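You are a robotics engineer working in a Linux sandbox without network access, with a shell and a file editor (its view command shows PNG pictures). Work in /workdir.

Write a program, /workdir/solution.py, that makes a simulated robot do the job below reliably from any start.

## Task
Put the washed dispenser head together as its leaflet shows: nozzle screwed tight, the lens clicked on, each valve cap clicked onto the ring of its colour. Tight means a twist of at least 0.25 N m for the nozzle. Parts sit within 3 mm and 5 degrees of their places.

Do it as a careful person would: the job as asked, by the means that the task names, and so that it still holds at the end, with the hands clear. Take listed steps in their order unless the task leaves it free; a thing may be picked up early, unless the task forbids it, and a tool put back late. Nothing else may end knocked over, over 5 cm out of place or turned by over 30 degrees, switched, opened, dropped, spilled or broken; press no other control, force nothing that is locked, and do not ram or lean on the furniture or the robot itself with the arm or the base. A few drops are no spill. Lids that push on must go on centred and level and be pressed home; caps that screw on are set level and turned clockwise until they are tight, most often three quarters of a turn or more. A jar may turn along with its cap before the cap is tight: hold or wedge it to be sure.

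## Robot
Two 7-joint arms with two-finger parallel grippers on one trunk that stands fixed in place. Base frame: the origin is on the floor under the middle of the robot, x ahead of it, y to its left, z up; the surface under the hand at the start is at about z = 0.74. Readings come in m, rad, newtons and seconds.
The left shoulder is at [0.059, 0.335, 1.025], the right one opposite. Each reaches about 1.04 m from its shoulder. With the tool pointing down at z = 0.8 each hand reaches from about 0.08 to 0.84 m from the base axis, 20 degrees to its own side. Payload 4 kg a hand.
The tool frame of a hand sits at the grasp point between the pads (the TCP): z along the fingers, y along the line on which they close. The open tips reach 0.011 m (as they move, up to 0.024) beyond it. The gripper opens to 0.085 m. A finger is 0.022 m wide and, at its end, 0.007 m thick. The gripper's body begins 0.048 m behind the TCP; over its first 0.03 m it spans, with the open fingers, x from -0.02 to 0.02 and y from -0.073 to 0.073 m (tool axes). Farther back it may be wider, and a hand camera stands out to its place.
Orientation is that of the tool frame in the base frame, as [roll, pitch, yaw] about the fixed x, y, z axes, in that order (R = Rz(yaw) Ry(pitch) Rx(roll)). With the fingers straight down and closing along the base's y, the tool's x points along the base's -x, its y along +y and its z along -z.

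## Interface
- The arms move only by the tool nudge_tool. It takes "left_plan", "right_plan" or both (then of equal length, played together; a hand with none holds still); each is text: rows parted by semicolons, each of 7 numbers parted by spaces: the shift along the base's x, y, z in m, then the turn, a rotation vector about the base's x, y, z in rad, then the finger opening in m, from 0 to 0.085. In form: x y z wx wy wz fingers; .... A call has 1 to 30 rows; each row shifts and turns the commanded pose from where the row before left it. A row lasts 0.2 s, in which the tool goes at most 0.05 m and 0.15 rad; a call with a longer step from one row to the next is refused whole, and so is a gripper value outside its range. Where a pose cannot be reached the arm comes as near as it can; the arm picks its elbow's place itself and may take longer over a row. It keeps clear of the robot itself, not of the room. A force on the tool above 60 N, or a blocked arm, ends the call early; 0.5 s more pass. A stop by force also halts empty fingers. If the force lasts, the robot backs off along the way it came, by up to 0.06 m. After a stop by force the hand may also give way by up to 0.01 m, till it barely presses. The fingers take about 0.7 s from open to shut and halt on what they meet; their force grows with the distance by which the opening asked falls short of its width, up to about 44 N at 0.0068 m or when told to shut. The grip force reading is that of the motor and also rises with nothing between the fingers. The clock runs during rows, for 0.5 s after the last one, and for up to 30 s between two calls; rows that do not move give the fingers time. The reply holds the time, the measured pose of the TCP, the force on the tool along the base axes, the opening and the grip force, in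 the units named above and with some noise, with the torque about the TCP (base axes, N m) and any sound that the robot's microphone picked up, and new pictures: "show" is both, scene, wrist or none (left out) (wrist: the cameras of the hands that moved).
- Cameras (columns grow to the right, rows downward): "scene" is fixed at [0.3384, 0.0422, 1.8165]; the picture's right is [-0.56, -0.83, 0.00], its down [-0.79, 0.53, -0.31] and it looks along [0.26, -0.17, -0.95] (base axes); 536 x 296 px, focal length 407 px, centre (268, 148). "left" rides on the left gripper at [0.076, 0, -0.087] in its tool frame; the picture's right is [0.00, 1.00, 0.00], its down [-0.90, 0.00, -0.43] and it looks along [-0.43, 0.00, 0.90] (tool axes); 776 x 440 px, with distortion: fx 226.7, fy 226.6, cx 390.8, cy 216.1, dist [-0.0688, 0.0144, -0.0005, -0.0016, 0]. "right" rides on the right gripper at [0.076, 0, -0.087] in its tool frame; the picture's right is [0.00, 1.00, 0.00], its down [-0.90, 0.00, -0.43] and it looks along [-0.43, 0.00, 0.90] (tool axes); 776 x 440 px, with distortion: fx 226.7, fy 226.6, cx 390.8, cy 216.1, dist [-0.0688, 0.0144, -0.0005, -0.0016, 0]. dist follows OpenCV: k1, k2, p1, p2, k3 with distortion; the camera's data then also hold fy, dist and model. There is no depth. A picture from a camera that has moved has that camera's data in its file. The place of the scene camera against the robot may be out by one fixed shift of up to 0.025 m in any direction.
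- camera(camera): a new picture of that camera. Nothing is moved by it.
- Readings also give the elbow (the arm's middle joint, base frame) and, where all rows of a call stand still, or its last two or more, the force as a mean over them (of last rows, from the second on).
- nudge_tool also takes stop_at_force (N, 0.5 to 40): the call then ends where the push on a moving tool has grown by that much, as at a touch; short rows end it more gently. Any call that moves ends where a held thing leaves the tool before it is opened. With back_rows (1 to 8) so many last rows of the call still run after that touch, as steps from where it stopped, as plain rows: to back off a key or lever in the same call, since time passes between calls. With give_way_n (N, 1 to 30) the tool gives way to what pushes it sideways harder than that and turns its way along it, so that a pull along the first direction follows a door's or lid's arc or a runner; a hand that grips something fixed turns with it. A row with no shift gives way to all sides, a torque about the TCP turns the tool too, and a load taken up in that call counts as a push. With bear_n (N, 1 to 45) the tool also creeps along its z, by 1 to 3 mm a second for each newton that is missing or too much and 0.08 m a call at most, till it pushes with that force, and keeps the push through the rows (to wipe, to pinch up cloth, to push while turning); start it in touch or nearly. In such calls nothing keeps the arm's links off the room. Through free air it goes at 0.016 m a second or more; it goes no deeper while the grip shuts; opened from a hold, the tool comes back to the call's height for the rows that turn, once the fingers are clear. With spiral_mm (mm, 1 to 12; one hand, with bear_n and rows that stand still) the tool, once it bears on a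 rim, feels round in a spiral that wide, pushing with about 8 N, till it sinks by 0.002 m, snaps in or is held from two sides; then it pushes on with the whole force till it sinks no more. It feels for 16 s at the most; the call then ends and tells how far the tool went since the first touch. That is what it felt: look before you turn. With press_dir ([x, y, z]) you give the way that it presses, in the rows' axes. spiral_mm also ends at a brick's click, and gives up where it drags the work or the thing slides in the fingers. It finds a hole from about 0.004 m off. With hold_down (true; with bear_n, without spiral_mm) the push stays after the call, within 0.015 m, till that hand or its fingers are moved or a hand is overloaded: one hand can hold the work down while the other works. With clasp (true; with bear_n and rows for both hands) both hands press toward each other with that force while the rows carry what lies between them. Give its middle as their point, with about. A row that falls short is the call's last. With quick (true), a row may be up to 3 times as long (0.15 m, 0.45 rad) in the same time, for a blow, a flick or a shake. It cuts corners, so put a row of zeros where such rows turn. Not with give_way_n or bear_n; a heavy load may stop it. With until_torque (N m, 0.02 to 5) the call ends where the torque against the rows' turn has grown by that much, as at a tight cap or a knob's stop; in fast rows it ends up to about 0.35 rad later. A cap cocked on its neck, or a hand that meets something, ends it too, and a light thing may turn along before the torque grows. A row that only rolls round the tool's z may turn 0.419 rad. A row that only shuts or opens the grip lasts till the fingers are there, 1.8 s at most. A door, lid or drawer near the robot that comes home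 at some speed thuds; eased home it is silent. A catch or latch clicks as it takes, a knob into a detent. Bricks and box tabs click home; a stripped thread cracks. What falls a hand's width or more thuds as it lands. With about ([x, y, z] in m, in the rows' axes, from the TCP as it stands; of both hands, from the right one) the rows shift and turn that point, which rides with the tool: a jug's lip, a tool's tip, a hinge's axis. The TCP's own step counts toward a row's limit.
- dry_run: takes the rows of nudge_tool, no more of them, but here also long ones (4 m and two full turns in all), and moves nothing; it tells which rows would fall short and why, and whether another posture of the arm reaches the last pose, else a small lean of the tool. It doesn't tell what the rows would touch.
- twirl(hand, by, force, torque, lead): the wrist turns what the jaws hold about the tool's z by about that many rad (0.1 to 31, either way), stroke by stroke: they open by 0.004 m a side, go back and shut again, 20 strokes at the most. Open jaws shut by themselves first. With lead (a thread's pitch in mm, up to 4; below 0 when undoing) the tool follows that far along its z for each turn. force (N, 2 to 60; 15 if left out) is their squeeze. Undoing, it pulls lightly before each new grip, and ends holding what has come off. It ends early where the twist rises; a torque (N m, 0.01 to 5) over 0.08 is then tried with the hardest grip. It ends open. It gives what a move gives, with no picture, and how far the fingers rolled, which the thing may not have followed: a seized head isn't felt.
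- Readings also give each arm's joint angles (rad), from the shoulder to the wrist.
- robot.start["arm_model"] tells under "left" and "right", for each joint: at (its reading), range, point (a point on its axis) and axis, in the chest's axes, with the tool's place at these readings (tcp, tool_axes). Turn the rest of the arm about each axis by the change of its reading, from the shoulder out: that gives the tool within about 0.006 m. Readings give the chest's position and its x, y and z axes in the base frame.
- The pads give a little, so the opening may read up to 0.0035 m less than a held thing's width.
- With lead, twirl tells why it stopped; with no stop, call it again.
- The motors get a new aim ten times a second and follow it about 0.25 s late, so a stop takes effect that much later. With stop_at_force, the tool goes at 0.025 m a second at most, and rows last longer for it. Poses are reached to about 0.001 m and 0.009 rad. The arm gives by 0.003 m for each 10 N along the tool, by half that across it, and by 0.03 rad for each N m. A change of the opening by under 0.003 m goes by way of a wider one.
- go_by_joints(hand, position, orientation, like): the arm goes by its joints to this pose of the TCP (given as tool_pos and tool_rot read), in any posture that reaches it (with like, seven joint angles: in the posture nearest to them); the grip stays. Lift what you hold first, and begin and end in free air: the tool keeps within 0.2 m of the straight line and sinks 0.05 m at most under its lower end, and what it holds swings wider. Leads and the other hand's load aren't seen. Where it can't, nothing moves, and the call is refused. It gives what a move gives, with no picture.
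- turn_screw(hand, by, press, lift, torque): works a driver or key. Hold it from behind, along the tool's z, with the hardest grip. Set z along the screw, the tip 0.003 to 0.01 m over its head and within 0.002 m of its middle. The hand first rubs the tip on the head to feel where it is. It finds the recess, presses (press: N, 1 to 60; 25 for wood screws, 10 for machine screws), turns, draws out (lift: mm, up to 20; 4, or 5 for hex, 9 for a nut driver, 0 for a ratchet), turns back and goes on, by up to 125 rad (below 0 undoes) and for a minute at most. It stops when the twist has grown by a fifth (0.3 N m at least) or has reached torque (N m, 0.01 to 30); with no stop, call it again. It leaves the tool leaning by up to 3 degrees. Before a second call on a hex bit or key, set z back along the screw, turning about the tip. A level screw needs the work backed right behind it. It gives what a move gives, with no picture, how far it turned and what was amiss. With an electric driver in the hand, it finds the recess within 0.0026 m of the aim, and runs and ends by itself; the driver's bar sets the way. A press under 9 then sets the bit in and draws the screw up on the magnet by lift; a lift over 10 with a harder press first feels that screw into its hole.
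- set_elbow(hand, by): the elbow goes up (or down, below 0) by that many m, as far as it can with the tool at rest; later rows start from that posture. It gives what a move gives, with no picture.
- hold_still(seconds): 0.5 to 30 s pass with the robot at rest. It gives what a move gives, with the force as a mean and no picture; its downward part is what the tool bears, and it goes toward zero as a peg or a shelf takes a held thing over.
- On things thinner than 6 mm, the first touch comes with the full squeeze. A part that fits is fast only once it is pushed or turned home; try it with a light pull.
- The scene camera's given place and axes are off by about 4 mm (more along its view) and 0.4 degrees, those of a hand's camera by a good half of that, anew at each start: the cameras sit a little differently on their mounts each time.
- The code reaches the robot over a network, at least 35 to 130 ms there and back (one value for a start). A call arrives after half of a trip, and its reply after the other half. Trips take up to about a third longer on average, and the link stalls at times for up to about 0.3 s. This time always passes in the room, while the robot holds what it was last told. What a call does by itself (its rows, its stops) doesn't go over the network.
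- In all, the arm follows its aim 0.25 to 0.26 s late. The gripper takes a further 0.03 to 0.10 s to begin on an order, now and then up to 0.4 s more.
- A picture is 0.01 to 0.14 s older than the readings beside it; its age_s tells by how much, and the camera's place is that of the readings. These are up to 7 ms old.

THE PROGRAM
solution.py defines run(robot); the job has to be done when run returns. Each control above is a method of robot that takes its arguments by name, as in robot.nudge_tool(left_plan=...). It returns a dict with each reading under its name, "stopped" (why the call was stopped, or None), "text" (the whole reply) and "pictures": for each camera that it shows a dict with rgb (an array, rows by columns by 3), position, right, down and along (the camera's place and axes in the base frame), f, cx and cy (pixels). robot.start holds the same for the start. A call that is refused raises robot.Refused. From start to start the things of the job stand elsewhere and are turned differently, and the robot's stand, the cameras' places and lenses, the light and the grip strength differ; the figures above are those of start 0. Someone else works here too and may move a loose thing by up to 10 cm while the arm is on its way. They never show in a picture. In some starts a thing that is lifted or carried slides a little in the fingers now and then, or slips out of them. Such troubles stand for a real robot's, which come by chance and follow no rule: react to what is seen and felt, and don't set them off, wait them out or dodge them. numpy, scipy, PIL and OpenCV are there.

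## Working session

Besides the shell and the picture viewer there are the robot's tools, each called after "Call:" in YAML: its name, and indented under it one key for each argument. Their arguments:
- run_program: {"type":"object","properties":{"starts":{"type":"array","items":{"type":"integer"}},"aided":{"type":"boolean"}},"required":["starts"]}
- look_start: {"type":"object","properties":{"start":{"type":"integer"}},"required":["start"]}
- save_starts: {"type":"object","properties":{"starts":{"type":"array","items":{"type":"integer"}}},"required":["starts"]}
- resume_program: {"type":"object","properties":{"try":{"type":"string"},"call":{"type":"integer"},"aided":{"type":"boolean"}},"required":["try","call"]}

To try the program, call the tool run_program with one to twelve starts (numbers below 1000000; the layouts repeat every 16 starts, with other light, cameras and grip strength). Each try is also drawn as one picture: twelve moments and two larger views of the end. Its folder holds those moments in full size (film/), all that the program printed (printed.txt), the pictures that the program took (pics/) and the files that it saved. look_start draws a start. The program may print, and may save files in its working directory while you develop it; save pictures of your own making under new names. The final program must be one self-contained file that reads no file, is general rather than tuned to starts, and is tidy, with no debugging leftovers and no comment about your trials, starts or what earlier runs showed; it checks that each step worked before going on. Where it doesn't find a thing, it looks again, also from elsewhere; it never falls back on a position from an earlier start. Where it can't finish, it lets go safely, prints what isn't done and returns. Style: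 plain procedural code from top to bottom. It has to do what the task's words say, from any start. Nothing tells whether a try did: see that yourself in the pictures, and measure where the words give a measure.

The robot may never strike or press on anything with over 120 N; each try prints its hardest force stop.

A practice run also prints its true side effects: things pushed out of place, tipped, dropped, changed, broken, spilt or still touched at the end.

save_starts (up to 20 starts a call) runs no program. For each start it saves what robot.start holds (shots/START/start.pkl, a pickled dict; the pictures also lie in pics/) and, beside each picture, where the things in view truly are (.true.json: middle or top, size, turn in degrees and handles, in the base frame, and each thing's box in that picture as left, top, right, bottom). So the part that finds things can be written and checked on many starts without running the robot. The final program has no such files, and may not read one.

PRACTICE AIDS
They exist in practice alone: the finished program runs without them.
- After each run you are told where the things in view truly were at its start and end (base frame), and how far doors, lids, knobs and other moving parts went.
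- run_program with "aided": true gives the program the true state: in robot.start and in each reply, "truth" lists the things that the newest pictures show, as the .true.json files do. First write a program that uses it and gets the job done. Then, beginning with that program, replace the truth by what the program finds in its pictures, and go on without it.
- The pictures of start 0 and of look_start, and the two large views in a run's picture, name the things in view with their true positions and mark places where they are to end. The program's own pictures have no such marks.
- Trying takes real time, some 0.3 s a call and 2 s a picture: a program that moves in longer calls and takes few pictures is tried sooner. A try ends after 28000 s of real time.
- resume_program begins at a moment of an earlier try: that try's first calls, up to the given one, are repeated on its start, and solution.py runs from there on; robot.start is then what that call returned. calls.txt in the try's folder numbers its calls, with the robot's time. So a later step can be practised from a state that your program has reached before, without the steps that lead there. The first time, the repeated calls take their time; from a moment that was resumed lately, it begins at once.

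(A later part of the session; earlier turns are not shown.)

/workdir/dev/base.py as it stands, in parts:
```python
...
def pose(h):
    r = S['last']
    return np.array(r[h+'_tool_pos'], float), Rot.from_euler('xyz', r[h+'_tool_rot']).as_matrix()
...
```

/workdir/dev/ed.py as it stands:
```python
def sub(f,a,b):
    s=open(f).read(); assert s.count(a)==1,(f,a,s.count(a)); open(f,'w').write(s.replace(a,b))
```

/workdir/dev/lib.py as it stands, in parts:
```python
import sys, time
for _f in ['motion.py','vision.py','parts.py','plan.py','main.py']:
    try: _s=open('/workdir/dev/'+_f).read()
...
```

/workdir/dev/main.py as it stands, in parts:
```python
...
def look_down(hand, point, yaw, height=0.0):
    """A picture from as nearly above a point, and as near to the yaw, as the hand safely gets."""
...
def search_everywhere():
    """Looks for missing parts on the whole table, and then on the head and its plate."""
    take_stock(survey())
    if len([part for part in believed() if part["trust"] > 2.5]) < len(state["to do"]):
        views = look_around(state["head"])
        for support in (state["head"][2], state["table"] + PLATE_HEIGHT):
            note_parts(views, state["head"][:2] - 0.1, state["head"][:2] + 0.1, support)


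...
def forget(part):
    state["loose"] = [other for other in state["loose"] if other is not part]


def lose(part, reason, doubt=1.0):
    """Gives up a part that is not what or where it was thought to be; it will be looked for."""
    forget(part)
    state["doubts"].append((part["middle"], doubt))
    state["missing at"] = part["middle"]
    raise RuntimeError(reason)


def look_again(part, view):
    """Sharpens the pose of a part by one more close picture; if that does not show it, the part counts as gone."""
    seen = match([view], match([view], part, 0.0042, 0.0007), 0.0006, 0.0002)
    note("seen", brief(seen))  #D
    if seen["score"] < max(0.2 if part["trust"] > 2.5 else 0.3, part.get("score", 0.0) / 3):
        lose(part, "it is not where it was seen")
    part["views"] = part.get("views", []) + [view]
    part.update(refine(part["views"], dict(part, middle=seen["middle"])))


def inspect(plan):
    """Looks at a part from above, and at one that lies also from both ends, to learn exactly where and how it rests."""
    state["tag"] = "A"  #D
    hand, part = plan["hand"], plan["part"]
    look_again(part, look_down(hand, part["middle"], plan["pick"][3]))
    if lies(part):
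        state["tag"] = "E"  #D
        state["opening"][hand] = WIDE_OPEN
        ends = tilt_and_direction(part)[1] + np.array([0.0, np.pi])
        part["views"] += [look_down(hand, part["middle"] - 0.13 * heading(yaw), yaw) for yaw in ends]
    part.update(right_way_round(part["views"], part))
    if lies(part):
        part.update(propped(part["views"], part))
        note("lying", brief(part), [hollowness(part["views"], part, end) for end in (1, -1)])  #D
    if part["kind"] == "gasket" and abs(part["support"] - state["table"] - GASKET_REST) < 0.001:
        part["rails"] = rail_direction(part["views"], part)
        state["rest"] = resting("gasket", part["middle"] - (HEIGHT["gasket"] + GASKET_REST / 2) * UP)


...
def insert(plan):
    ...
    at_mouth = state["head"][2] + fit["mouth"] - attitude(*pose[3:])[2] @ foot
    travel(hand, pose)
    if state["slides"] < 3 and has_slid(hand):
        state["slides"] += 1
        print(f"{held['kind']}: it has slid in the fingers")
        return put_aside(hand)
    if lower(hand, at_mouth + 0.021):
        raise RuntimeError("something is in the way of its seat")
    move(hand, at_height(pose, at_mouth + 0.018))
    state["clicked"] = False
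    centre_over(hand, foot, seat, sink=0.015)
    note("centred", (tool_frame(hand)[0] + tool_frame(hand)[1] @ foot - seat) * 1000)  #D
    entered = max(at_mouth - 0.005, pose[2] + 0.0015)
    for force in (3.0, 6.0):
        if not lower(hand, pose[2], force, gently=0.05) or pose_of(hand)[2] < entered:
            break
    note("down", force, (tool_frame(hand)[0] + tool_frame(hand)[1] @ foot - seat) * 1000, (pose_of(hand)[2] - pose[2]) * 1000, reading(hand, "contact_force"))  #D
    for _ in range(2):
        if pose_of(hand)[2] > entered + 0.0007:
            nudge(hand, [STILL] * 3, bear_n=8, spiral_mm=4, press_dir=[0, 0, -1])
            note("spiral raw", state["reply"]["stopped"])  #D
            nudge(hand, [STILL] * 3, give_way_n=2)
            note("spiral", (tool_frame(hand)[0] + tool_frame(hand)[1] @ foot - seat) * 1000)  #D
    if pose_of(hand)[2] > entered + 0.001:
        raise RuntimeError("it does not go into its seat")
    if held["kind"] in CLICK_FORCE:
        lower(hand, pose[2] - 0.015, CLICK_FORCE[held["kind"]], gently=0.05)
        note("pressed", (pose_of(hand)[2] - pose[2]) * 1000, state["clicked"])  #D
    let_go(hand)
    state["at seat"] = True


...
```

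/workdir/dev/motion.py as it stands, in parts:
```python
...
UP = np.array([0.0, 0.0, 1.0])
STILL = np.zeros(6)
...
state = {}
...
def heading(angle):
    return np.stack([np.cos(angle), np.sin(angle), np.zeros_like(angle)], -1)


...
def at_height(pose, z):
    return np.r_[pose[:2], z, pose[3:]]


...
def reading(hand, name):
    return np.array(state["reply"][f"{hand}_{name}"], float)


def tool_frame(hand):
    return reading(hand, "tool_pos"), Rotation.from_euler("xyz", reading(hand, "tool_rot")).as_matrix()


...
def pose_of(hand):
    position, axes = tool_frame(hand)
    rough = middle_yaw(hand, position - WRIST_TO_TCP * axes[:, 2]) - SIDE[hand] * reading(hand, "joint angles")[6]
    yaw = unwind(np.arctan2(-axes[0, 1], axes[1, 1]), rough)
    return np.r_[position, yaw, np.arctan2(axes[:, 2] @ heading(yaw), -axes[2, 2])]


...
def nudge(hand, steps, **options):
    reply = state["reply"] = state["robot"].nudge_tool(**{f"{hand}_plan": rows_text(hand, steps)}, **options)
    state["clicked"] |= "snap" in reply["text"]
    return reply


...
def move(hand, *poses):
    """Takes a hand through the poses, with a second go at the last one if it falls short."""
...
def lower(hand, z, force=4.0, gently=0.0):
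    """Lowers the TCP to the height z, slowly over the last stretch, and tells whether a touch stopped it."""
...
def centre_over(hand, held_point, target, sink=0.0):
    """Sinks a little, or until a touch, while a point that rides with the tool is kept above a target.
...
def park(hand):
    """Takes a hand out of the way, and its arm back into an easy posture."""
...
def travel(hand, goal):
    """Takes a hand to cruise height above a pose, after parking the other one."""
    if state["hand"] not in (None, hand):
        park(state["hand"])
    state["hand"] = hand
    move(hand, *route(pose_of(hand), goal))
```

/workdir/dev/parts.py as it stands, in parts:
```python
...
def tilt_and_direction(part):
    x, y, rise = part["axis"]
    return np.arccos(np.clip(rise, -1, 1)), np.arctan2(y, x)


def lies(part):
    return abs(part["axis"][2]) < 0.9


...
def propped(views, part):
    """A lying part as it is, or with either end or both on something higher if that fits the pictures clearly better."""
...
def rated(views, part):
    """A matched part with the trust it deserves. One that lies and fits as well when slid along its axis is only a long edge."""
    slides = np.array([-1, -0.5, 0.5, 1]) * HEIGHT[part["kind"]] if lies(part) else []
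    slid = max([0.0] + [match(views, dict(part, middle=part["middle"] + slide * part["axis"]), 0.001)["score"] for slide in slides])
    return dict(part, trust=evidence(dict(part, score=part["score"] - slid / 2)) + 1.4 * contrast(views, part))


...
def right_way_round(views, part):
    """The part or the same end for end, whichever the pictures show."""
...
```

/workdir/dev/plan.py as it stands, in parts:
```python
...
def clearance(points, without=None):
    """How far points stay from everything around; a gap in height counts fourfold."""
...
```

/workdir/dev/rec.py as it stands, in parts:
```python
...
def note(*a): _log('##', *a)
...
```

```bash
cd /workdir/dev; cat vision.py parts.py
```

```text
# ---------------------------------------------------------------- pictures, and the head in them

HEAD_HEIGHT, PLATE_HEIGHT = 0.055, 0.008
RING_CIRCLE, RING_RADIUS, DISC_RADIUS, POST_CIRCLE = 0.054, 0.0204, 0.076, 0.061
RING_ANGLE = {"orange": -0.25 * np.pi, "blue": 0.25 * np.pi, "yellow": 0.75 * np.pi, "red": -0.75 * np.pi}
HUE = {"red": 183.0, "orange": 228.0, "yellow": 257.0, "green": 325.0, "blue": 40.0}


def mounting(picture, position, axes):
    """A hand camera's place and turn in the frame of its tool, as the robot gives them."""
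    camera_axes = np.array([picture[key] for key in ("right", "down", "along")], float).T
    return np.r_[(picture["position"] - position) @ axes, Rotation.from_matrix(axes.T @ camera_axes).as_rotvec()]


def eye(view):
    return view["position"] + view["axes"] @ state["mount"][view["hand"]][:3]


def project(view, points, mount=None):
    mount = state["mount"][view["hand"]] if mount is None else mount
    local = (points - (view["position"] + view["axes"] @ mount[:3])) @ (view["axes"] @ cv2.Rodrigues(mount[3:])[0])
    depth = np.maximum(local[..., 2], 0.01)
    x, y = np.clip(local[..., 0] / depth, -3, 3), np.clip(local[..., 1] / depth, -3, 3)
    k1, k2, p1, p2, k3 = view["dist"]
    r2 = x * x + y * y
    radial = 1 + r2 * (k1 + r2 * (k2 + r2 * k3))
    return np.stack([view["f"] * (x * radial + 2 * p1 * x * y + p2 * (r2 + 2 * x * x)) + view["cx"],
                     view["fy"] * (y * radial + p1 * (r2 + 2 * y * y) + 2 * p2 * x * y) + view["cy"]], -1)


def packed(image):
    """An image with values between -8 and 8 in a form that takes little memory."""
    return np.round(image * 4096).astype(np.int16)


def sample(image, pixels):
    """The values of a packed image at the pixels."""
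    flat = pixels.reshape(-1, pixels.shape[-2], 2).astype(np.float32)
    return cv2.remap(image, flat, None, cv2.INTER_LINEAR).reshape(pixels.shape[:-1] + image.shape[2:]) * np.float32(1 / 4096)


def finger_boxes(opening):
    """Corners of boxes round the pads and links of both fingers, in the tool frame."""
    half, tip = opening / 2, tip_reach(opening)
    boxes = []
    for side in (-1, 1):
        for width, inner, outer, low, high in ((0.0115, 0.0, 0.008, 0.0, 0.012), (0.0115, 0.0, 0.014, 0.012, 0.038),
                                               (0.020, 0.002, 0.034, 0.038, 0.075)):
            boxes.append([[x, side * (half + y), tip - z] for x in (-width, width) for y in (inner, outer) for z in (low, high)])
    return np.array(boxes)


def edge_field(tone):
    """The direction of the edge at each pixel as a vector of twice its angle: near 1 long on an edge, short elsewhere."""
    dx, dy = cv2.Sobel(tone, cv2.CV_32F, 1, 0, scale=1 / 8), cv2.Sobel(tone, cv2.CV_32F, 0, 1, scale=1 / 8)
    xx, yy, xy = (cv2.transform(product, np.ones((1, 3))) for product in (dx * dx, dy * dy, dx * dy))
    norm = cv2.dilate(xx + yy, np.ones((3, 3), np.uint8)) + 0.02 ** 2
    return cv2.merge([(xx - yy) / norm, 2 * xy / norm])


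def doubled(normals):
    x, y = normals[..., 0], normals[..., 1]
    return np.stack([x * x - y * y, 2 * x * y], -1)


def prepare(hand, picture, tool_position, tool_axes, opening):
    view = {key: picture[key] for key in ("f", "cx", "cy")}
    view.update(hand=hand, position=tool_position, axes=tool_axes, fy=picture.get("fy", picture["f"]), dist=picture.get("dist", np.zeros(5)))
    rgb = picture["rgb"][:int(view["cy"] + 0.6 * view["fy"])].astype(np.float32)
    red, green, blue = cv2.split(np.log(cv2.GaussianBlur(rgb, (0, 0), 0.7) + 10.0))
    tone = np.dstack([(red + green + blue) / 3, green - red, blue - green])

    clear = np.zeros(red.shape, np.uint8)
    clear[2:int(view["cy"] + 0.55 * view["fy"]), 2:-2] = 1
    for box in finger_boxes(opening):
        corners = project(view, tool_position + box @ tool_axes.T)
        cv2.fillConvexPoly(clear, cv2.convexHull(np.round(corners).astype(np.int32)), 0)
    view["clear"] = packed(cv2.erode(clear, np.ones((5, 5), np.uint8)).astype(np.float32))

    cool = tone[(clear > 0) & (tone[..., 1] > 0.03) & (tone[..., 2] > -0.03)]
    view["table_tone"] = np.median(cool if len(cool) > 500 else tone[clear > 0], axis=0)
    view.update(rgb=packed(rgb / 64), tone=packed(tone), edges=packed(edge_field(tone) * (view["clear"] > 0)[..., None]))
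    return view


def take_picture(hand):
    play(hand, [STILL], show="wrist")
    return prepare(hand, state["reply"]["pictures"][hand], *tool_frame(hand), reading(hand, "finger_gap"))


def grid(low, high, step):
    xs, ys = np.arange(low[0], high[0], step), np.arange(low[1], high[1], step)
    return np.stack([*np.meshgrid(xs, ys, indexing="ij"), np.zeros((len(xs), len(ys)))], -1)


def view_weight(view, points):
    ray = eye(view) - points
    return (np.maximum(ray[..., 2], 0) ** 2 / (ray ** 2).sum(-1) ** 2).astype(np.float32)


def colour_match(chroma, colour):
    """How well (0 to 1) a chroma, taken against the table's, shows a paint colour."""
    miss = (np.degrees(np.arctan2(chroma[..., 1], chroma[..., 0])) - HUE[colour] + 180) % 360 - 180
    strength = np.linalg.norm(chroma, axis=-1) / (0.25 if colour == "blue" else 0.6)
    return np.exp(-(miss / (35 if colour in ("blue", "green") else 20)) ** 2) * np.clip(2 * strength - 1, 0, 1)


def fused_map(views, cells, measure):
    """A measure of the pictures at the cells of a grid, as a mean in which near and steep views count most."""
    size = cells.shape[1::-1]
    coarse = cv2.resize(cells, (size[0] // 3, size[1] // 3))
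    total, weight = 0.0, 0.3
    for view in views:
        pixels = cv2.resize(project(view, coarse).astype(np.float32), size)
        share = cv2.resize(view_weight(view, coarse), size) * sample(view["clear"], pixels)
        total, weight = total + measure(view, pixels) * share[..., None], weight + share
    return total / weight[..., None]


def ring_place(head, colour):
    return head[:3] + RING_CIRCLE * heading(head[3] + RING_ANGLE[colour])


def find_head(views):
    step = 0.002
    cells = grid((0.25, -0.5), (0.9, 0.5), step) + (state["table"] + HEAD_HEIGHT) * UP
    paint = fused_map(views, cells, lambda view, pixels: np.dstack(
        [colour_match((sample(view["tone"], pixels) - view["table_tone"])[..., 1:], colour) for colour in RING_ANGLE]))
    radius = np.hypot(*np.mgrid[-10:11, -10:11]) * step
    band = (radius > 0.012) & (radius < 0.020)
    rings = cv2.filter2D(paint.astype(np.float32), -1, band / band.sum())
    best = (0.0, None)
    for turn in np.radians(np.arange(0, 360, 3)):
        fit = sum(np.roll(rings[..., k], -np.round(RING_CIRCLE * heading(turn + angle)[:2] / step).astype(int), (0, 1))
                  for k, angle in enumerate(RING_ANGLE.values())) / 4
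        if fit.max() > best[0]:
            best = (fit.max(), np.r_[cells.reshape(-1, 3)[fit.argmax()], unwind(turn, 0)])
    return best[1] if best[0] > 0.25 else None


def across(view, points, tangents):
    """The pixels of points on an outline, and the outline's normals there."""
    pixels = project(view, points)
    along = project(view, points + 1e-4 * tangents) - pixels
    lengths = np.linalg.norm(along, axis=1) + 1e-9
    return pixels, along[:, ::-1] * [1, -1] / lengths[:, None], lengths


def edge_fit(view, points, tangents, shifts):
    """For each shift of an outline: the sum of its agreement with the picture's edges, and the count of its points in view."""
    _, normals, lengths = across(view, points, tangents)
    lengths /= lengths.max()
    pixels = project(view, points + shifts[:, None])
    return (sample(view["edges"], pixels) * doubled(normals)).sum(2) @ lengths, sample(view["clear"], pixels) @ lengths


def snap(view, points, tangents, span):
    """Where the strongest edge lies within span pixels of each point of an outline, and how far to trust it."""
    pixels, normals, _ = across(view, points, tangents)
    offsets = np.arange(-span - 2, span + 2.01, 0.125)
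    lines = pixels[:, None] + offsets[:, None] * normals[:, None]
    slope = np.linalg.norm(ndimage.gaussian_filter1d(sample(view["rgb"], lines), 5, axis=1, order=1), axis=2)[:, 16:-16]
    peak = slope.argmax(1)
    found = pixels + offsets[16 + peak, None] * normals
    agreement = (sample(view["edges"], found[None])[0] * doubled(normals)).sum(1)
    return found, normals, np.maximum(agreement, 0) * (peak > 0) * (peak < slope.shape[1] - 1)


def ring_rims(head, radius=RING_RADIUS):
    """Points and tangents of the rings' outer rims, save where they run close to the edge of the disc."""
    outward = heading(np.add.outer(head[3] + np.array(list(RING_ANGLE.values())), np.radians(np.linspace(35, 325, 40))))
    centres = np.array([ring_place(head, colour) for colour in RING_ANGLE])
    return (centres[:, None] + radius * outward).reshape(-1, 3), np.cross(UP, outward).reshape(-1, 3)


def calibrate(views, head):
    """Fits the head's pose and the error of each hand camera's mounting to the rims of the rings."""
    def misses(guess, seen):
        mounts = dict(zip(HANDS, guess[5:].reshape(2, 6)))
        result = [(guess[5:] - given) / np.tile([0.002] * 3 + [0.005] * 3, 2), [(guess[2] - head[2]) / 0.00002]]
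        for view, (found, normals, trust) in zip(views, seen):
            miss = ((project(view, ring_rims(guess[:4], guess[4])[0], mounts[view["hand"]]) - found) * normals).sum(1)
            result.append(trust * miss / (1 + (miss / 0.5) ** 2) ** 0.25 / 0.5)
        return np.concatenate(result)

    given = np.concatenate([state["mount"][hand] for hand in HANDS])
    guess = np.r_[head, RING_RADIUS, given]
    for reach in (0.007, 0.002, 0.0, 0.0):
        shifts = grid((-reach, -reach), (reach + 1e-6, reach + 1e-6), 0.0005).reshape(-1, 3)
        points, tangents = ring_rims(guess[:4], guess[4])
        seen = [snap(view, points + shifts[edge_fit(view, points, tangents, shifts)[0].argmax()], tangents, 1.5) for view in views]
        guess = least_squares(lambda x: misses(x, seen), guess, x_scale=0.001).x
        state["mount"] = dict(zip(HANDS, guess[5:].reshape(2, 6)))
    return guess[:4], np.mean([trust.mean() for _, _, trust in seen])


# ---------------------------------------------------------------- finding the parts

# Each kind of part is a body of revolution. In mm: profile lists (radius, height) from its foot up, rims the circles that
# show as edges within its silhouette; rests are the tilts (degrees) in which it can stay on a level surface.
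KINDS = {
    "gasket": dict(profile=[(25, 0), (26, 1), (26, 3.5), (24.5, 5)], rims=[(19, 3.2)], rests=[0], colours=["green"]),
    "diffuser": dict(profile=[(8, 0), (8, 12), (15, 12), (15, 24.4), (12.4, 27)], rims=[(15, 24.5), (8, 0)], rests=[0, 60, 90, 180], colours=["plain", "black"]),
    "nozzle": dict(profile=[(25.5, 0), (25.5, 44.7), (16.5, 64)], rims=[(16.5, 64), (13.1, 64), (20, 0)], rests=[0, 90, 180], colours=["black"]),
    "sleeve": dict(profile=[(9.8, 0), (9.8, 39.3), (9.2, 40)], rims=[(9.8, 39.6), (5.8, 39), (9.8, 0), (5.8, 0)], rests=[0, 90], colours=["plain", "black"]),
    "piston": dict(profile=[(4.5, 0), (5.4, 1.5), (5.4, 36), (8.2, 36), (8.2, 47), (7.3, 48)], rims=[(7.4, 48), (7.4, 48)], rests=[0, 85, 180], colours=["plain", "black"]),
    "cap": dict(profile=[(13.8, 0), (13.8, 30.2), (12.2, 32)], rims=[(13.8, 30), (13.8, 0), (10.5, 0)], rests=[0, 90, 180], colours=list(RING_ANGLE)),
    "lens": dict(profile=[(8.4, 0), (8.1, 12), (7.5, 16), (5.7, 19.6), (3.2, 21.8), (0.5, 22.6)], rims=[], rests=[0, 90, 180], colours=["red"]),
}
LEANING = {"sleeve": [45], "piston": [40, 135]}
GASKET_REST = 0.01
HUES = {"blue": (15, 100, 0.17), "red": (155, 203, 0.55), "orange": (203, 242, 0.55), "yellow": (242, 290, 0.55), "green": (290, 360, 0.35),
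        "wood": (190, 270, 0.31)}
PROFILE = {kind: np.array(shape["profile"]) / 1000 for kind, shape in KINDS.items()}
HEIGHT = {kind: profile[-1, 1] for kind, profile in PROFILE.items()}
RADIUS = {kind: profile[:, 0].max() for kind, profile in PROFILE.items()}


def resting(kind, middle, tilt=0.0, direction=0.0):
    """A part that rests with its middle above the given point of a level surface."""
    axis = np.cos(tilt) * UP + np.sin(tilt) * heading(direction)
    radii, heights = PROFILE[kind].T
    lift = -np.min((heights - HEIGHT[kind] / 2) * np.cos(tilt) - radii * np.sin(tilt))
    return dict(kind=kind, middle=middle + lift * UP, axis=axis, support=middle[2])


def tilt_and_direction(part):
    x, y, rise = part["axis"]
    return np.arccos(np.clip(rise, -1, 1)), np.arctan2(y, x)


def lies(part):
    return abs(part["axis"][2]) < 0.9


def circle_about(axis, count):
    return heading(np.arange(count) * 2 * np.pi / count)[:, :2] @ np.linalg.svd(axis[None])[2][1:]


def outline(part, viewpoint, spacing=0.002):
    """Points and tangents of the edges that a part shows from a viewpoint."""
    kind, axis = part["kind"], part["axis"]
    profile, foot = PROFILE[kind], part["middle"] - axis * HEIGHT[kind] / 2
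    rise = (viewpoint - foot) @ axis
    toward = viewpoint - foot - rise * axis + 1e-7 * np.cross(axis, (1, 2, 3))
    distance = np.linalg.norm(toward)
    frame = np.array([toward / distance, np.cross(axis, toward) / distance, axis])

    points, tangents = [], []
    for radius, height in [*profile, *np.reshape(KINDS[kind]["rims"], (-1, 2)) / 1000]:
        outward = heading(np.arange(0, 2 * np.pi, spacing / radius))
        points.append(radius * outward + height * UP)
        tangents.append(np.cross(UP, outward))
    corners = sum(len(circle) for circle in points[:len(profile)])
    for (r0, h0), (r1, h1) in zip(profile, profile[1:]):
        cosine = (r0 + (r1 - r0) / (h1 - h0) * (rise - h0)) / distance if h1 > h0 else 1.0
        for outward in heading(np.array([-1, 1]) * np.arccos(cosine)) if abs(cosine) < 1 else ():
            side = (r1 - r0) * outward + (h1 - h0) * UP
            shares = np.arange(spacing / 2, h1 - h0, spacing)[:, None] / (h1 - h0)
            points.append(r0 * outward + h0 * UP + shares * side)
            tangents.append(np.tile(side / np.linalg.norm(side), (len(shares), 1)))
    points, tangents = np.concatenate(points), np.concatenate(tangents)

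    rays = (distance, 0, rise) - points
    depths = 0.0007 * 1.5 ** np.arange(12)
    probes = points + np.multiply.outer(np.r_[depths, -depths], rays / np.linalg.norm(rays, axis=1, keepdims=True))
    inside = np.hypot(probes[..., 0], probes[..., 1]) < np.interp(probes[..., 2], profile[:, 1], profile[:, 0], 0, 0) - 0.0001
    shown = ~inside[:12].any(0)
    shown[:corners] &= ~inside[12:, :corners].any(0)
    return foot + points[shown] @ frame, tangents[shown] @ frame


def best_views(views, point, count=4):
    weights = np.array([view_weight(view, point) * sample(view["clear"], project(view, point[None, None]))[0, 0] for view in views])
    chosen = [k for k in np.argsort(-weights)[:count] if weights[k] > 0.1 * weights.max()]
    return [(views[k], np.sqrt(weights[k]) / np.sqrt(weights[chosen]).sum()) for k in chosen]


def match(views, part, reach=0.003, step=0.001, ways=np.eye(3)):
    """The part, shifted to where its outline agrees best with the pictures, with that agreement (up to 1) as its score."""
    shifts = grid((-reach, -reach), (reach + 1e-6, reach + 1e-6), step).reshape(-1, 3) @ ways
    total, count = np.zeros(len(shifts)), np.full(len(shifts), 1e-9)
    chosen = best_views(views, part["middle"])
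    for view, weight in chosen:
        agreement, length = edge_fit(view, *outline(part, eye(view)), shifts)
        total, count = total + weight * agreement, count + weight * length
    best = np.argmax(total / (count + 0.3 * count.max()))
    return dict(part, middle=part["middle"] + shifts[best], score=total[best] / count[best], size=count[best] * len(chosen) / 2)


def evidence(part):
    return (part["score"] - 0.2) * np.sqrt(part["size"])


def refine(views, part):
    """The best fit close to a part's supposed pose; one that lies is also turned a little."""
    part = match(views, part)
    tilt, direction = tilt_and_direction(part)
    if lies(part) and part["score"] > 0.15:
        for turn in (0.08, 0.04, 0.02):
            direction = tilt_and_direction(part)[1]
            turned = [dict(part, axis=resting(part["kind"], UP, tilt, direction + way)["axis"]) for way in (-turn, turn)]
            part = max([part] + [match(views, other, 0.0014, 0.0007) for other in turned], key=evidence)
    return match(views, part, 0.0008, 0.0001)


def propped(views, part):
    """A lying part as it is, or with either end or both on something higher if that fits the pictures clearly better."""
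    tilt, direction = tilt_and_direction(part)
    poses = [resting(part["kind"], np.r_[part["middle"][:2], part["support"] + lift], other, direction)
             for lift in (0.0, PLATE_HEIGHT / 2, PLATE_HEIGHT) for other in tilt + np.linspace(-0.52, 0.52, 9) if np.sin(other) > 0.45]
    raised = refine(views, max((match(views, {**part, **pose}, 0.0045, 0.0015) for pose in poses), key=evidence))
    part = refine(views, part)
    return raised if evidence(raised) > evidence(part) + 0.7 else part


def cover(view, pixels):
    """1 where the picture shows something other than the table, lit or in shadow."""
    light, green, blue = np.moveaxis(sample(view["tone"], pixels) - view["table_tone"], -1, 0)
    warm, bluish = (green + blue < -0.13) | (blue < -0.09), (green + blue > 0.22) & (green > 0.06)
    return (warm | bluish | (light < -0.85) | (light > 0.6))[..., None]


def look_up(values, cells, points):
    """The values of a map at the cells nearest to the points."""
    index = np.round((points - cells[0, 0])[..., :2] / (cells[1, 1] - cells[0, 0])[:2]).astype(int)
    return values[np.clip(index[..., 0], 0, values.shape[0] - 1), np.clip(index[..., 1], 0, values.shape[1] - 1)]


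def contrast(views, part):
    """How much more the pictures show something other than the table along a part's axis than to either side of it."""
    flank, shares = RADIUS[part["kind"]] + 0.004, np.zeros(5)
    line = part["middle"] + np.outer(np.linspace(-0.35, 0.35, 8) * HEIGHT[part["kind"]], part["axis"])
    for view, weight in best_views(views, part["middle"]):
        sideways = np.cross(part["axis"], eye(view) - part["middle"])
        lines = line + np.outer((-flank, flank, -0.003, 0, 0.003), sideways / np.linalg.norm(sideways))[:, None]
        shares += weight * cover(view, project(view, lines))[..., 0].mean(1)
    return shares[2:].max() - 0.7 * shares[:2].max() - 0.3 * shares[:2].min()


def rated(views, part):
    """A matched part with the trust it deserves. One that lies and fits as well when slid along its axis is only a long edge."""
    slides = np.array([-1, -0.5, 0.5, 1]) * HEIGHT[part["kind"]] if lies(part) else []
    slid = max([0.0] + [match(views, dict(part, middle=part["middle"] + slide * part["axis"]), 0.001)["score"] for slide in slides])
    return dict(part, trust=evidence(dict(part, score=part["score"] - slid / 2)) + 1.4 * contrast(views, part))


def disc(radius):
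    return cv2.getStructuringElement(cv2.MORPH_ELLIPSE, (2 * radius + 1, 2 * radius + 1))


def scan(views, groups, low, high):
    """Proposes, for each group of shapes, the places between low and high where both sides of an outline show from above."""
    step, margin = 0.0015, 32
    cells = grid(low - margin * step, high + margin * step, step)
    levels = {}

    def edges_at(level):
        if level not in levels:
            field = fused_map(views, cells + level * 0.004 * UP, lambda view, pixels: edge_field(sample(view["tone"], pixels)))
            levels[level] = cv2.split(field.astype(np.float32))
        return levels[level]

    inner = cells[margin:-margin, margin:-margin]
    rows, columns = inner.shape[:2]
    shares = fused_map(views, inner + (state["table"] + 0.009) * UP, cover)[..., 0]
    bulky = cv2.dilate(cv2.erode(shares, disc(11)), disc(7)) > 0.65
    proposals = []
    for group in groups:
        best, which = np.zeros(inner.shape[:2], np.float32), np.zeros(inner.shape[:2], int)
        for index, shape in enumerate(group):
            points, tangents = outline(shape, shape["middle"] + 0.25 * UP, 0.003)
            sides = points @ heading(tilt_and_direction(shape)[1] + np.pi / 2) > 0
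            expected = doubled(tangents[:, :2] * (1, -1)) * 2 / (tangents[:, :2] ** 2).sum()
            halves = np.zeros((2, rows, columns), np.float32)
            for point, weights, side in zip(points, expected, sides):
                row, column = margin + np.round(point[:2] / step).astype(int)
                for channel, weight in zip(edges_at(round(point[2] / 0.004)), weights):
                    cv2.scaleAdd(channel[row:row + rows, column:column + columns], weight, halves[int(side)], halves[int(side)])
            score = 0.7 * halves.min(0) + 0.3 * halves.max(0)
            which[score > best] = index
            best = np.maximum(best, score)
        if RADIUS[group[0]["kind"]] < 0.012 and group[0]["support"] == state["table"]:
            best[bulky] = 0
        peaks = map(tuple, np.argwhere((best == cv2.dilate(best, disc(3))) & (best > 0.1)))
        found = [match(views, dict(group[which[peak]], middle=group[which[peak]]["middle"] + inner[peak]), step, step / 2)
                 for peak in sorted(peaks, key=lambda peak: -best[peak])[:40]]
        proposals += sorted(found, key=evidence)[-10:]
    return proposals


def colour_of(views, part):
    """The name of a part's colour, as the best lit pictures show it."""
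    kind, axis = part["kind"], part["axis"]
    radius = 0.85 * np.interp(0.8 * HEIGHT[kind], *PROFILE[kind].T[::-1])
    points = part["middle"] + 0.3 * HEIGHT[kind] * axis + radius * circle_about(axis, 16)
    tones = []
    for view, _ in best_views(views, part["middle"]):
        pixels = project(view, points[None])
        tones.extend((sample(view["tone"], pixels) - view["table_tone"])[sample(view["clear"], pixels) > 0.9])
    tones = np.reshape(tones or np.zeros(3), (-1, 3))
    light, *chroma = np.median(tones[tones[:, 0] >= np.median(tones[:, 0])], axis=0)
    hue = np.degrees(np.arctan2(chroma[1], chroma[0])) % 360
    for colour, (low, high, strength) in HUES.items():
        if low <= hue < high and np.hypot(*chroma) > strength:
            return colour
    return "black" if light < -0.55 else "plain"


def hollowness(views, cap, end):
    """How much the top (end 1) or the foot (end -1) of a cap looks unlike its rim within: above 0 if open, 0 if no view faces it."""
    outward = end * cap["axis"]
    centre = cap["middle"] + outward * HEIGHT["cap"] / 2
    total, weight = 0.0, 0.01
    for view, _ in best_views(views, centre):
        ray = eye(view) - centre
        share = max(ray @ outward / np.linalg.norm(ray), 0) ** 4
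        inner, outer = sample(view["tone"], project(view, centre + np.multiply.outer((0.008, 0.011), circle_about(outward, 32))))
        total, weight = total + share * (np.linalg.norm(np.median(outer - inner, axis=0)) - 0.17), weight + share
    return total / weight


def right_way_round(views, part):
    """The part or the same end for end, whichever the pictures show."""
    tilt, direction = tilt_and_direction(part)
    if part["kind"] == "cap":
        return part if hollowness(views, part, 1) <= hollowness(views, part, -1) else dict(part, axis=-part["axis"])
    if not lies(part) or part["kind"] == "sleeve":
        return part
    return max(part, refine(views, dict(part, axis=resting(part["kind"], UP, tilt, direction + np.pi)["axis"])), key=evidence)


def rail_direction(views, gasket):
    """Which way the rails of the rest run under the gasket."""
    def agreement(angle):
        along, sideways = heading(angle), heading(angle + np.pi / 2)
        points = np.array([gasket["middle"] - HEIGHT["gasket"] / 2 * UP + u * sideways + v * along
                           for u in (-0.0065, 0.0065) for v in np.linspace(-0.016, 0.016, 17)])
        return sum(edge_fit(view, points, np.tile(along, (len(points), 1)), np.outer((-0.0005, 0, 0.0005), sideways))[0].max() for view in views)

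    return max(np.radians(np.arange(0, 180, 3)), key=agreement)


def footprint(part):
    """Upright cylinders (x, y, radius, top) that together hold a part."""
    kind, axis = part["kind"], part["axis"]
    if not lies(part):
        return np.array([[*part["middle"][:2], RADIUS[kind], part["middle"][2] + HEIGHT[kind] / 2]])
    along = np.linspace(-1, 1, 5) * max(HEIGHT[kind] / 2 - RADIUS[kind] / 2, 0)
    return np.array([[*(part["middle"] + step * axis)[:2], RADIUS[kind], part["middle"][2] + step * axis[2] + RADIUS[kind]] for step in along])


def gap_between(first, second):
    a, b = footprint(first)[:, None], footprint(second)
    return np.min(np.hypot(a[..., 0] - b[:, 0], a[..., 1] - b[:, 1]) - a[..., 2] - b[:, 2])


def find_parts(views, kinds, low, high, support):
    """The parts of these kinds that the pictures show between two corners, on a surface at the height of support."""
    groups, half_circle = [], np.radians(np.arange(0, 180, 9))
    for kind in kinds:
        for tilt in np.radians(KINDS[kind]["rests"] + LEANING.get(kind, [])):
            for directions in (half_circle, half_circle + np.pi) if np.sin(tilt) > 0.1 else ([0.0],):
                groups.append([resting(kind, support * UP, tilt, direction) for direction in directions])
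    if "gasket" in kinds:
        groups.append([resting("gasket", (support + GASKET_REST) * UP)])
    candidates = []
    for proposal in scan(views, groups, low, high):
        colour = colour_of(views, proposal)
        if proposal["score"] > 0.18 and colour in KINDS[proposal["kind"]]["colours"]:
            candidates.append(rated(views, dict(refine(views, proposal), colour=colour if proposal["kind"] == "cap" else None)))
    parts = []
    for part in sorted(candidates, key=lambda part: -part["trust"]):
        if part["trust"] > 0.5 and all(gap_between(part, other) > -0.004 for other in parts):
            parts.append(rated(views, propped(views, right_way_round(views, part))) if lies(part) and part["trust"] < 3 else part)
    return [part for part in parts if part["trust"] > 1.2]
```

```bash
cd /workdir/dev; cat c0.log c1.log; cat t57.py t45.py
```

```text
12 12_28 a 19s min 3.7 ODD [] MISS ('piston', 0.474, 0.128, 85) F pis(424 102 t0 T1.6) pis(480 126 t135 T1.3) 2
26 13_32 a 5s min 5.4 ODD ['cap/yel(526.0 -237.5 754 t90 d0 s0.65 T6.5)']  F 0
33 13_43 a 15s min 8.6 ODD ['piston/(419.5 158.1 747 t85 d-20 s0.50 T4.4)']  F pis(499 146 t85 T1.3) 1
35 13_43 s 37s min 5.7 ODD ['piston/(419.5 158.4 747 t85 d-20 s0.49 T4.2)']  F pis(781 -89 t0 T1.8) 1
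37 13_43 s 35s min 5.9 ODD ['piston/(419.6 158.3 747 t85 d-20 s0.53 T3.9)']  F pis(593 -169 t85 T2.7) pis(894 605 t40 T1.7) pis(500 146 t85 T1.5) pis(334 -173 t135 T1.5) 5
39 13_43 a 12s min 7.4 ODD ['piston/(419.4 158.1 747 t85 d-20 s0.49 T4.0)']  F pis(327 153 t180 T2.0) pis(500 145 t85 T1.8) 2
41 13_43 s 41s min 5.6 ODD ['piston/(419.6 158.3 747 t85 d-20 s0.53 T4.4)']  F pis(582 -147 t85 T2.6) pis(500 145 t85 T2.0) pis(794 -603 t105 T1.5) pis(898 559 t85 T1.4) 4
43 13_43 a 12s min 8.3 ODD ['piston/(419.5 158.0 747 t85 d-20 s0.47 T3.9)']  F 0
76 14_51 a 14s min 4.9 ODD ['piston/(595.9 116.8 748 t85 d-108 s0.49 T3.9)']  F pis(550 -83 t85 T1.9) 1
78 14_51 s 40s min 5.2 ODD ['piston/(793.7 -70.2 748 t85 d-24 s0.49 T4.2)']  F cap(872 618 t0 T1.9) pis(862 -306 t135 T1.4) pis(851 83 t85 T1.4) 3
86 14_59 s 82s min 4.7 ODD ['piston/(549.3 310.2 747 t85 d-17 s0.36 T2.9)']  F pis(785 -101 t40 T1.6) pis(361 -141 t135 T1.6) pis(516 -2 t85 T1.4) pis(499 145 t85 T1.3) 4
94 15_64 s 65s min 3.9 ODD []  F pis(807 96 t85 T2.1) pis(821 -167 t128 T2.1) pis(517 14 t85 T1.3) 3
96 15_66 s 67s min 4.0 ODD []  F pis(499 -85 t85 T1.8) pis(475 428 t70 T1.8) pis(525 -134 t85 T1.7) 3
100 15_68 s 63s min 4.3 ODD []  F pis(500 96 t85 T2.0) pis(904 -618 t85 T1.7) pis(803 -157 t85 T1.4) sle(580 140 t90 T1.3) 4
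103 15_70 s 59s min 3.7 ODD []  F pis(797 -554 t107 T2.3) pis(774 -99 t92 T1.9) pis(553 -638 t128 T1.8) pis(621 -646 t128 T1.7) 7
107 15_71 a 16s min 9.0 ODD [] MISS ('piston', 0.503, 0.03, 69) F pis(504 27 t135 T1.5) 1
13 12_28 a 19s min 8.6 ODD ['piston/(474.4 126.8 748 t85 d27 s0.38 T2.4)']  F pis(544 143 t92 T1.4) pis(500 96 t85 T1.3) pis(498 -31 t85 T1.2) 3
32 13_43 s 75s min 4.2 ODD ['piston/(549.4 309.7 747 t85 d-17 s0.35 T2.7)']  F pis(797 -605 t107 T1.9) pis(517 -3 t85 T1.4) 2
34 13_43 a 12s min 8.5 ODD ['piston/(419.3 158.5 747 t85 d-20 s0.48 T4.0)']  F pis(499 146 t85 T1.3) 1
40 13_43 a 14s min 9.0 ODD ['piston/(419.5 158.2 747 t85 d-20 s0.53 T3.9)']  F pis(499 145 t85 T1.8) 1
74 14_43 s 73s min 4.4 ODD ['piston/(549.3 310.3 748 t85 d-18 s0.38 T3.3)']  F pis(785 -100 t40 T2.0) sle(504 148 t90 T1.3) 2
79 14_51 a 16s min 6.1 ODD ['piston/(810.6 15.2 748 t85 d128 s0.43 T4.2)']  F pis(549 -82 t85 T1.3) pis(569 63 t85 T1.2) 2
91 15_19 s 71s min 2.3 ODD []  F pis(550 -85 t85 T1.7) dif(682 335 t0 T1.6) pis(851 82 t85 T1.5) cap(855 599 t90 T1.3) 6
93 15_19 s 15s min 5.1 ODD ['cap/red(698.3 -364.0 754 t90 d-85 s0.64 T6.0)']  F cap(874 621 t0 T1.4) 1
95 15_65 s 65s min 4.2 ODD []  F pis(499 96 t85 T1.7) pis(902 -618 t85 T1.7) dif(622 386 t0 T1.3) 3
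98 15_67 s 59s min 2.5 ODD []  F pis(550 -85 t85 T1.9) pis(851 82 t85 T1.5) dif(682 335 t0 T1.5) 3
102 15_69 s 65s min 3.6 ODD []  F pis(533 -644 t128 T2.4) pis(500 66 t85 T1.6) pis(842 14 t40 T1.5) pis(817 125 t135 T1.3) 5
105 15_71 s 59s min 3.8 ODD []  F pis(347 -212 t0 T2.0) pis(515 13 t92 T1.8) pis(818 170 t128 T1.7) dif(622 105 t0 T1.2) 4
110 15_71 a 13s min 9.0 ODD ['piston/(503.0 30.1 753 t70 d-92 s0.52 T4.6)']  F 0
112 15_71 a 13s min 9.0 ODD ['piston/(502.8 30.2 753 t70 d-92 s0.53 T4.7)']  F 0
114 15_71 a 17s min 9.0 ODD ['piston/(502.8 30.4 753 t70 d-92 s0.57 T4.6)']  F 0
# whole detector on the chosen episodes
from t46 import *
out={}
todo=[n for n in chosen() if eps[n]['odd'] or eps[n]['t']<30]
if len(sys.argv)>2: todo=list(map(int,sys.argv[2:]))
for n in todo[int(sys.argv[1])::2]:
    e=eps[n]; _,low,high=pickle.load(open(f'cand/{n}.pkl','rb'))
    if e['odd'] and not any(np.all(t['centre'][:2]>low) and np.all(t['centre'][:2]<high) for t in e['odd']): continue
    V=views_of(e); t0=time.time()
    kinds=list(KINDS) if e['t']<30 else list(dict.fromkeys(k for k,_ in e['state']['to do']))
    P=find_parts(V,kinds,low,high,state['table']); L=[label(e,p) for p in P]
    loose=[t for t in e['truth'] if t['centre'][2]<0.78 and np.all(t['centre'][:2]>low) and np.all(t['centre'][:2]<high)]
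    miss=[(kind_of(t['name']),*t['centre'][:2],t['tilt']) for t in loose if not any(l[1] is t for l in L)]
    tr=[p['trust'] for p,l in zip(P,L) if l[0]==1 and l[1]['tilt']<10]
    print(n,e['run'][1:3]+'_'+e['run'][9:],e['tag'][0],'%.0fs'%(time.time()-t0),'min %.1f'%min(tr+[9]),'ODD',[brief(p) for p,l in zip(P,L) if l[0]==1 and l[1]['tilt']>10],'MISS' if miss else '',*miss,
      'F',*['%s(%.0f %.0f t%.0f T%.1f)'%(p['kind'][:3],*p['middle'][:2]*1000,np.degrees(tilt_and_direction(p)[0]),p['trust']) for p,l in sorted(zip(P,L),key=lambda x:-x[0]['trust']) if l[0]!=1][:4],sum(l[0]!=1 for l in L),flush=True)
# candidates of chosen episodes -> cand/*.pkl
from lib import *
import os,collections
eps=pickle.load(open('eps.pkl','rb')); os.makedirs('cand',exist_ok=True)
def views_of(e):
    reset(); state.update({k:e['state'][k] for k in('head','table','mount')})
    return [mk(p) for p in load(e['run'],lambda q:q['i'] in e['idx'])]
def chosen():
    cnt=collections.Counter(); out=[]
    for n,e in enumerate(eps):
        if e['tag']=='survey' and len(e['idx'])<16 or e['run']<'013' and not e['odd']: continue
        key=(e['run'],e['tag'],tuple(e['odd'][0]['centre']) if e['odd'] else None)
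        cnt[key]+=1
        if e['odd'] and cnt[key]<=(3 if e['tag']=='survey' else 8) or not e['odd'] and e['run']>'015' and cnt[key]<=1: out.append(n)
    return out
if __name__=='__main__':
  for n in chosen()[int(sys.argv[1])::2]:
    if os.path.exists(f'cand/{n}.pkl'): continue
    e=eps[n]; V=views_of(e)
    if e['tag']=='survey': low,high=np.array((0.26,-0.64)),np.array((0.9,0.64))
    else:
        c=np.mean([eye(v)[:2] for v in V],0)+(0.03,0); low,high=c-0.14,c+0.14
    kinds=list(KINDS) if e['t']<30 else list(dict.fromkeys(k for k,_ in e['state']['to do']))
    groups=[]; support=state['table']
    for kind in kinds:
        for tilt in np.radians(KINDS[kind]["rests"]+([40,135] if kind=='piston' else [45] if kind=='sleeve' else [])):
            directions = np.radians(np.arange(0, 180 if kind in ("sleeve", "cap") and tilt>1.5 else 360, 9)) if np.sin(tilt) > 0.1 else [0.0]
            groups.append([resting(kind, support * UP, tilt, direction) for direction in directions])
    if "gasket" in kinds: groups.append([resting("gasket", (support + GASKET_REST) * UP)])
    t0=time.time(); C=[]
    for p in scan(V,groups,low,high):
        colour=colour_of(V,p)
        if colour in KINDS[p['kind']]['colours']: C.append(rated(dict(refine(V,p),colour=colour)))
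    pickle.dump((C,low,high),open(f'cand/{n}.pkl','wb')); print(n,e['run'],e['tag'],len(C),round(time.time()-t0),flush=True)
```

```bash
cd /workdir/dev; cat ed.py; cat > e1.py <<'EOF'
from ed import sub
sub('main.py','''    """Gives up a part that is not what or where it was thought to be; it will be looked for."""
    forget(part)
    state["doubts"].append((part["middle"], doubt))
    state["missing at"] = part["middle"]
''','''    """Gives up a part that is not what or where it was thought to be; one that was clearly seen will be looked for nearby."""
    forget(part)
    state["doubts"].append((part["middle"], doubt))
    state["missing at"] = part["middle"] if part["trust"] > SURE else None
''')
sub('main.py','''    if seen["score"] < max(0.2 if part["trust"] > 2.5 else 0.3, part.get("score", 0.0) / 3):''',
'''    if seen["score"] < max(0.2 if part["trust"] > SURE or lies(part) else 0.3, part.get("score", 0.0) / 3):''')
sub('main.py','''if part["trust"] > 2.5]) < len(state["to do"]):''','''if part["trust"] > SURE]) < len(state["to do"]):''')
sub('parts.py','''GASKET_REST = 0.01
''','''GASKET_REST = 0.01
LIKELY, SURE = 1.2, 2.5
''')
sub('parts.py','''    return [part for part in parts if part["trust"] > 1.2]''','''    return [part for part in parts if part["trust"] > LIKELY]''')
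sub('main.py','''        ends = tilt_and_direction(part)[1] + np.array([0.0, np.pi])
        part["views"] += [look_down(hand, part["middle"] - 0.13 * heading(yaw), yaw) for yaw in ends]
    part.update(right_way_round(part["views"], part))
    if lies(part):
        part.update(propped(part["views"], part))
''','''        for yaw in tilt_and_direction(part)[1] + np.array([0.0, np.pi]):
            station = part["middle"] - 0.13 * heading(yaw)
            if clearance(station + 0.1 * UP) > 0.03:
                part["views"].append(look_down(hand, station, yaw))
    part.update(right_way_round(part["views"], part))
    if lies(part):
        part.update(propped(part["views"], part))
        note("rated", part["trust"], rated(part["views"], part)["trust"])  #D
        if part["trust"] < SURE and rated(part["views"], part)["trust"] < 1.8:
            lose(part, "a closer look shows no such part there")
''')
sub('motion.py','''    """Takes a hand to cruise height above a pose, after parking the other one."""
    if state["hand"] not in (None, hand):
        park(state["hand"])
    state["hand"] = hand
''','''    """Takes a hand to cruise height above a pose, after parking the other one. A wrist that has flipped is put right first."""
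    if state["hand"] not in (None, hand):
        park(state["hand"])
    state["hand"] = hand
    if abs(reading(hand, "joint angles")[4]) > 2.0 and not state["held"]:
        park(hand)
''')
sub('main.py','''    move(hand, at_height(pose, at_mouth + 0.018))
    state["clicked"] = False
    centre_over(hand, foot, seat, sink=0.015)
    note("centred", (tool_frame(hand)[0] + tool_frame(hand)[1] @ foot - seat) * 1000)  #D
    entered = max(at_mouth - 0.005, pose[2] + 0.0015)
    for force in (3.0, 6.0):
        if not lower(hand, pose[2], force, gently=0.05) or pose_of(hand)[2] < entered:
            break
    note("down", force, (tool_frame(hand)[0] + tool_frame(hand)[1] @ foot - seat) * 1000, (pose_of(hand)[2] - pose[2]) * 1000, reading(hand, "contact_force"))  #D
    for _ in range(2):
        if pose_of(hand)[2] > entered + 0.0007:
            nudge(hand, [STILL] * 3, bear_n=8, spiral_mm=4, press_dir=[0, 0, -1])
            note("spiral raw", state["reply"]["stopped"])  #D
            nudge(hand, [STILL] * 3, give_way_n=2)
            note("spiral", (tool_frame(hand)[0] + tool_frame(hand)[1] @ foot - seat) * 1000)  #D
    if pose_of(hand)[2] > entered + 0.001:
        raise RuntimeError("it does not go into its seat")
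''','''    state["clicked"] = False
    entered = max(at_mouth - 0.005, pose[2] + 0.0015)
    for _ in range(2):
        move(hand, at_height(pose_of(hand), at_mouth + 0.018), at_height(pose, at_mouth + 0.018))
        centre_over(hand, foot, seat, sink=0.015)
        note("centred", (tool_frame(hand)[0] + tool_frame(hand)[1] @ foot - seat) * 1000)  #D
        for force in (3.0, 6.0):
            if not lower(hand, pose[2], force, gently=0.05) or pose_of(hand)[2] < entered:
                break
        note("down", force, (tool_frame(hand)[0] + tool_frame(hand)[1] @ foot - seat) * 1000, (pose_of(hand)[2] - pose[2]) * 1000, reading(hand, "contact_force"))  #D
        if pose_of(hand)[2] > entered + 0.0007:
            nudge(hand, [STILL] * 3, bear_n=8, spiral_mm=4, press_dir=[0, 0, -1])
            note("spiral raw", state["reply"]["stopped"])  #D
            nudge(hand, [STILL] * 3, give_way_n=2)
            note("spiral", (tool_frame(hand)[0] + tool_frame(hand)[1] @ foot - seat) * 1000)  #D
        if pose_of(hand)[2] < entered + 0.001:
            break
    else:
        raise RuntimeError("it does not go into its seat")
''')
EOF
python e1.py; grep -n 'contrast\|rated(' *.py | grep -v '^t[0-9]' | grep -v '^e1'; cat c0.log | tail -n +17; cat c1.log | tail -n +16
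```

```text
def sub(f,a,b):
    s=open(f).read(); assert s.count(a)==1,(f,a,s.count(a)); open(f,'w').write(s.replace(a,b))
main.py:154:        note("rated", part["trust"], rated(part["views"], part)["trust"])  #D
main.py:155:        if part["trust"] < SURE and rated(part["views"], part)["trust"] < 1.8:
parts.py:137:def contrast(views, part):
parts.py:148:def rated(views, part):
parts.py:152:    return dict(part, trust=evidence(dict(part, score=part["score"] - slid / 2)) + 1.4 * contrast(views, part))
parts.py:278:            candidates.append(rated(views, dict(refine(views, proposal), colour=colour if proposal["kind"] == "cap" else None)))
parts.py:282:            parts.append(rated(views, propped(views, right_way_round(views, part))) if lies(part) and part["trust"] < 3 else part)
109 15_71 a 17s min 9.0 ODD ['piston/(503.1 29.9 753 t70 d-91 s0.52 T4.7)']  F 0
117 15_71 s 45s min 4.9 ODD ['piston/(502.6 29.8 753 t70 d-92 s0.42 T3.5)']  F pis(500 -136 t85 T2.1) pis(817 -235 t135 T1.3) pis(335 -142 t135 T1.2) pis(662 -262 t135 T1.2) 4
```

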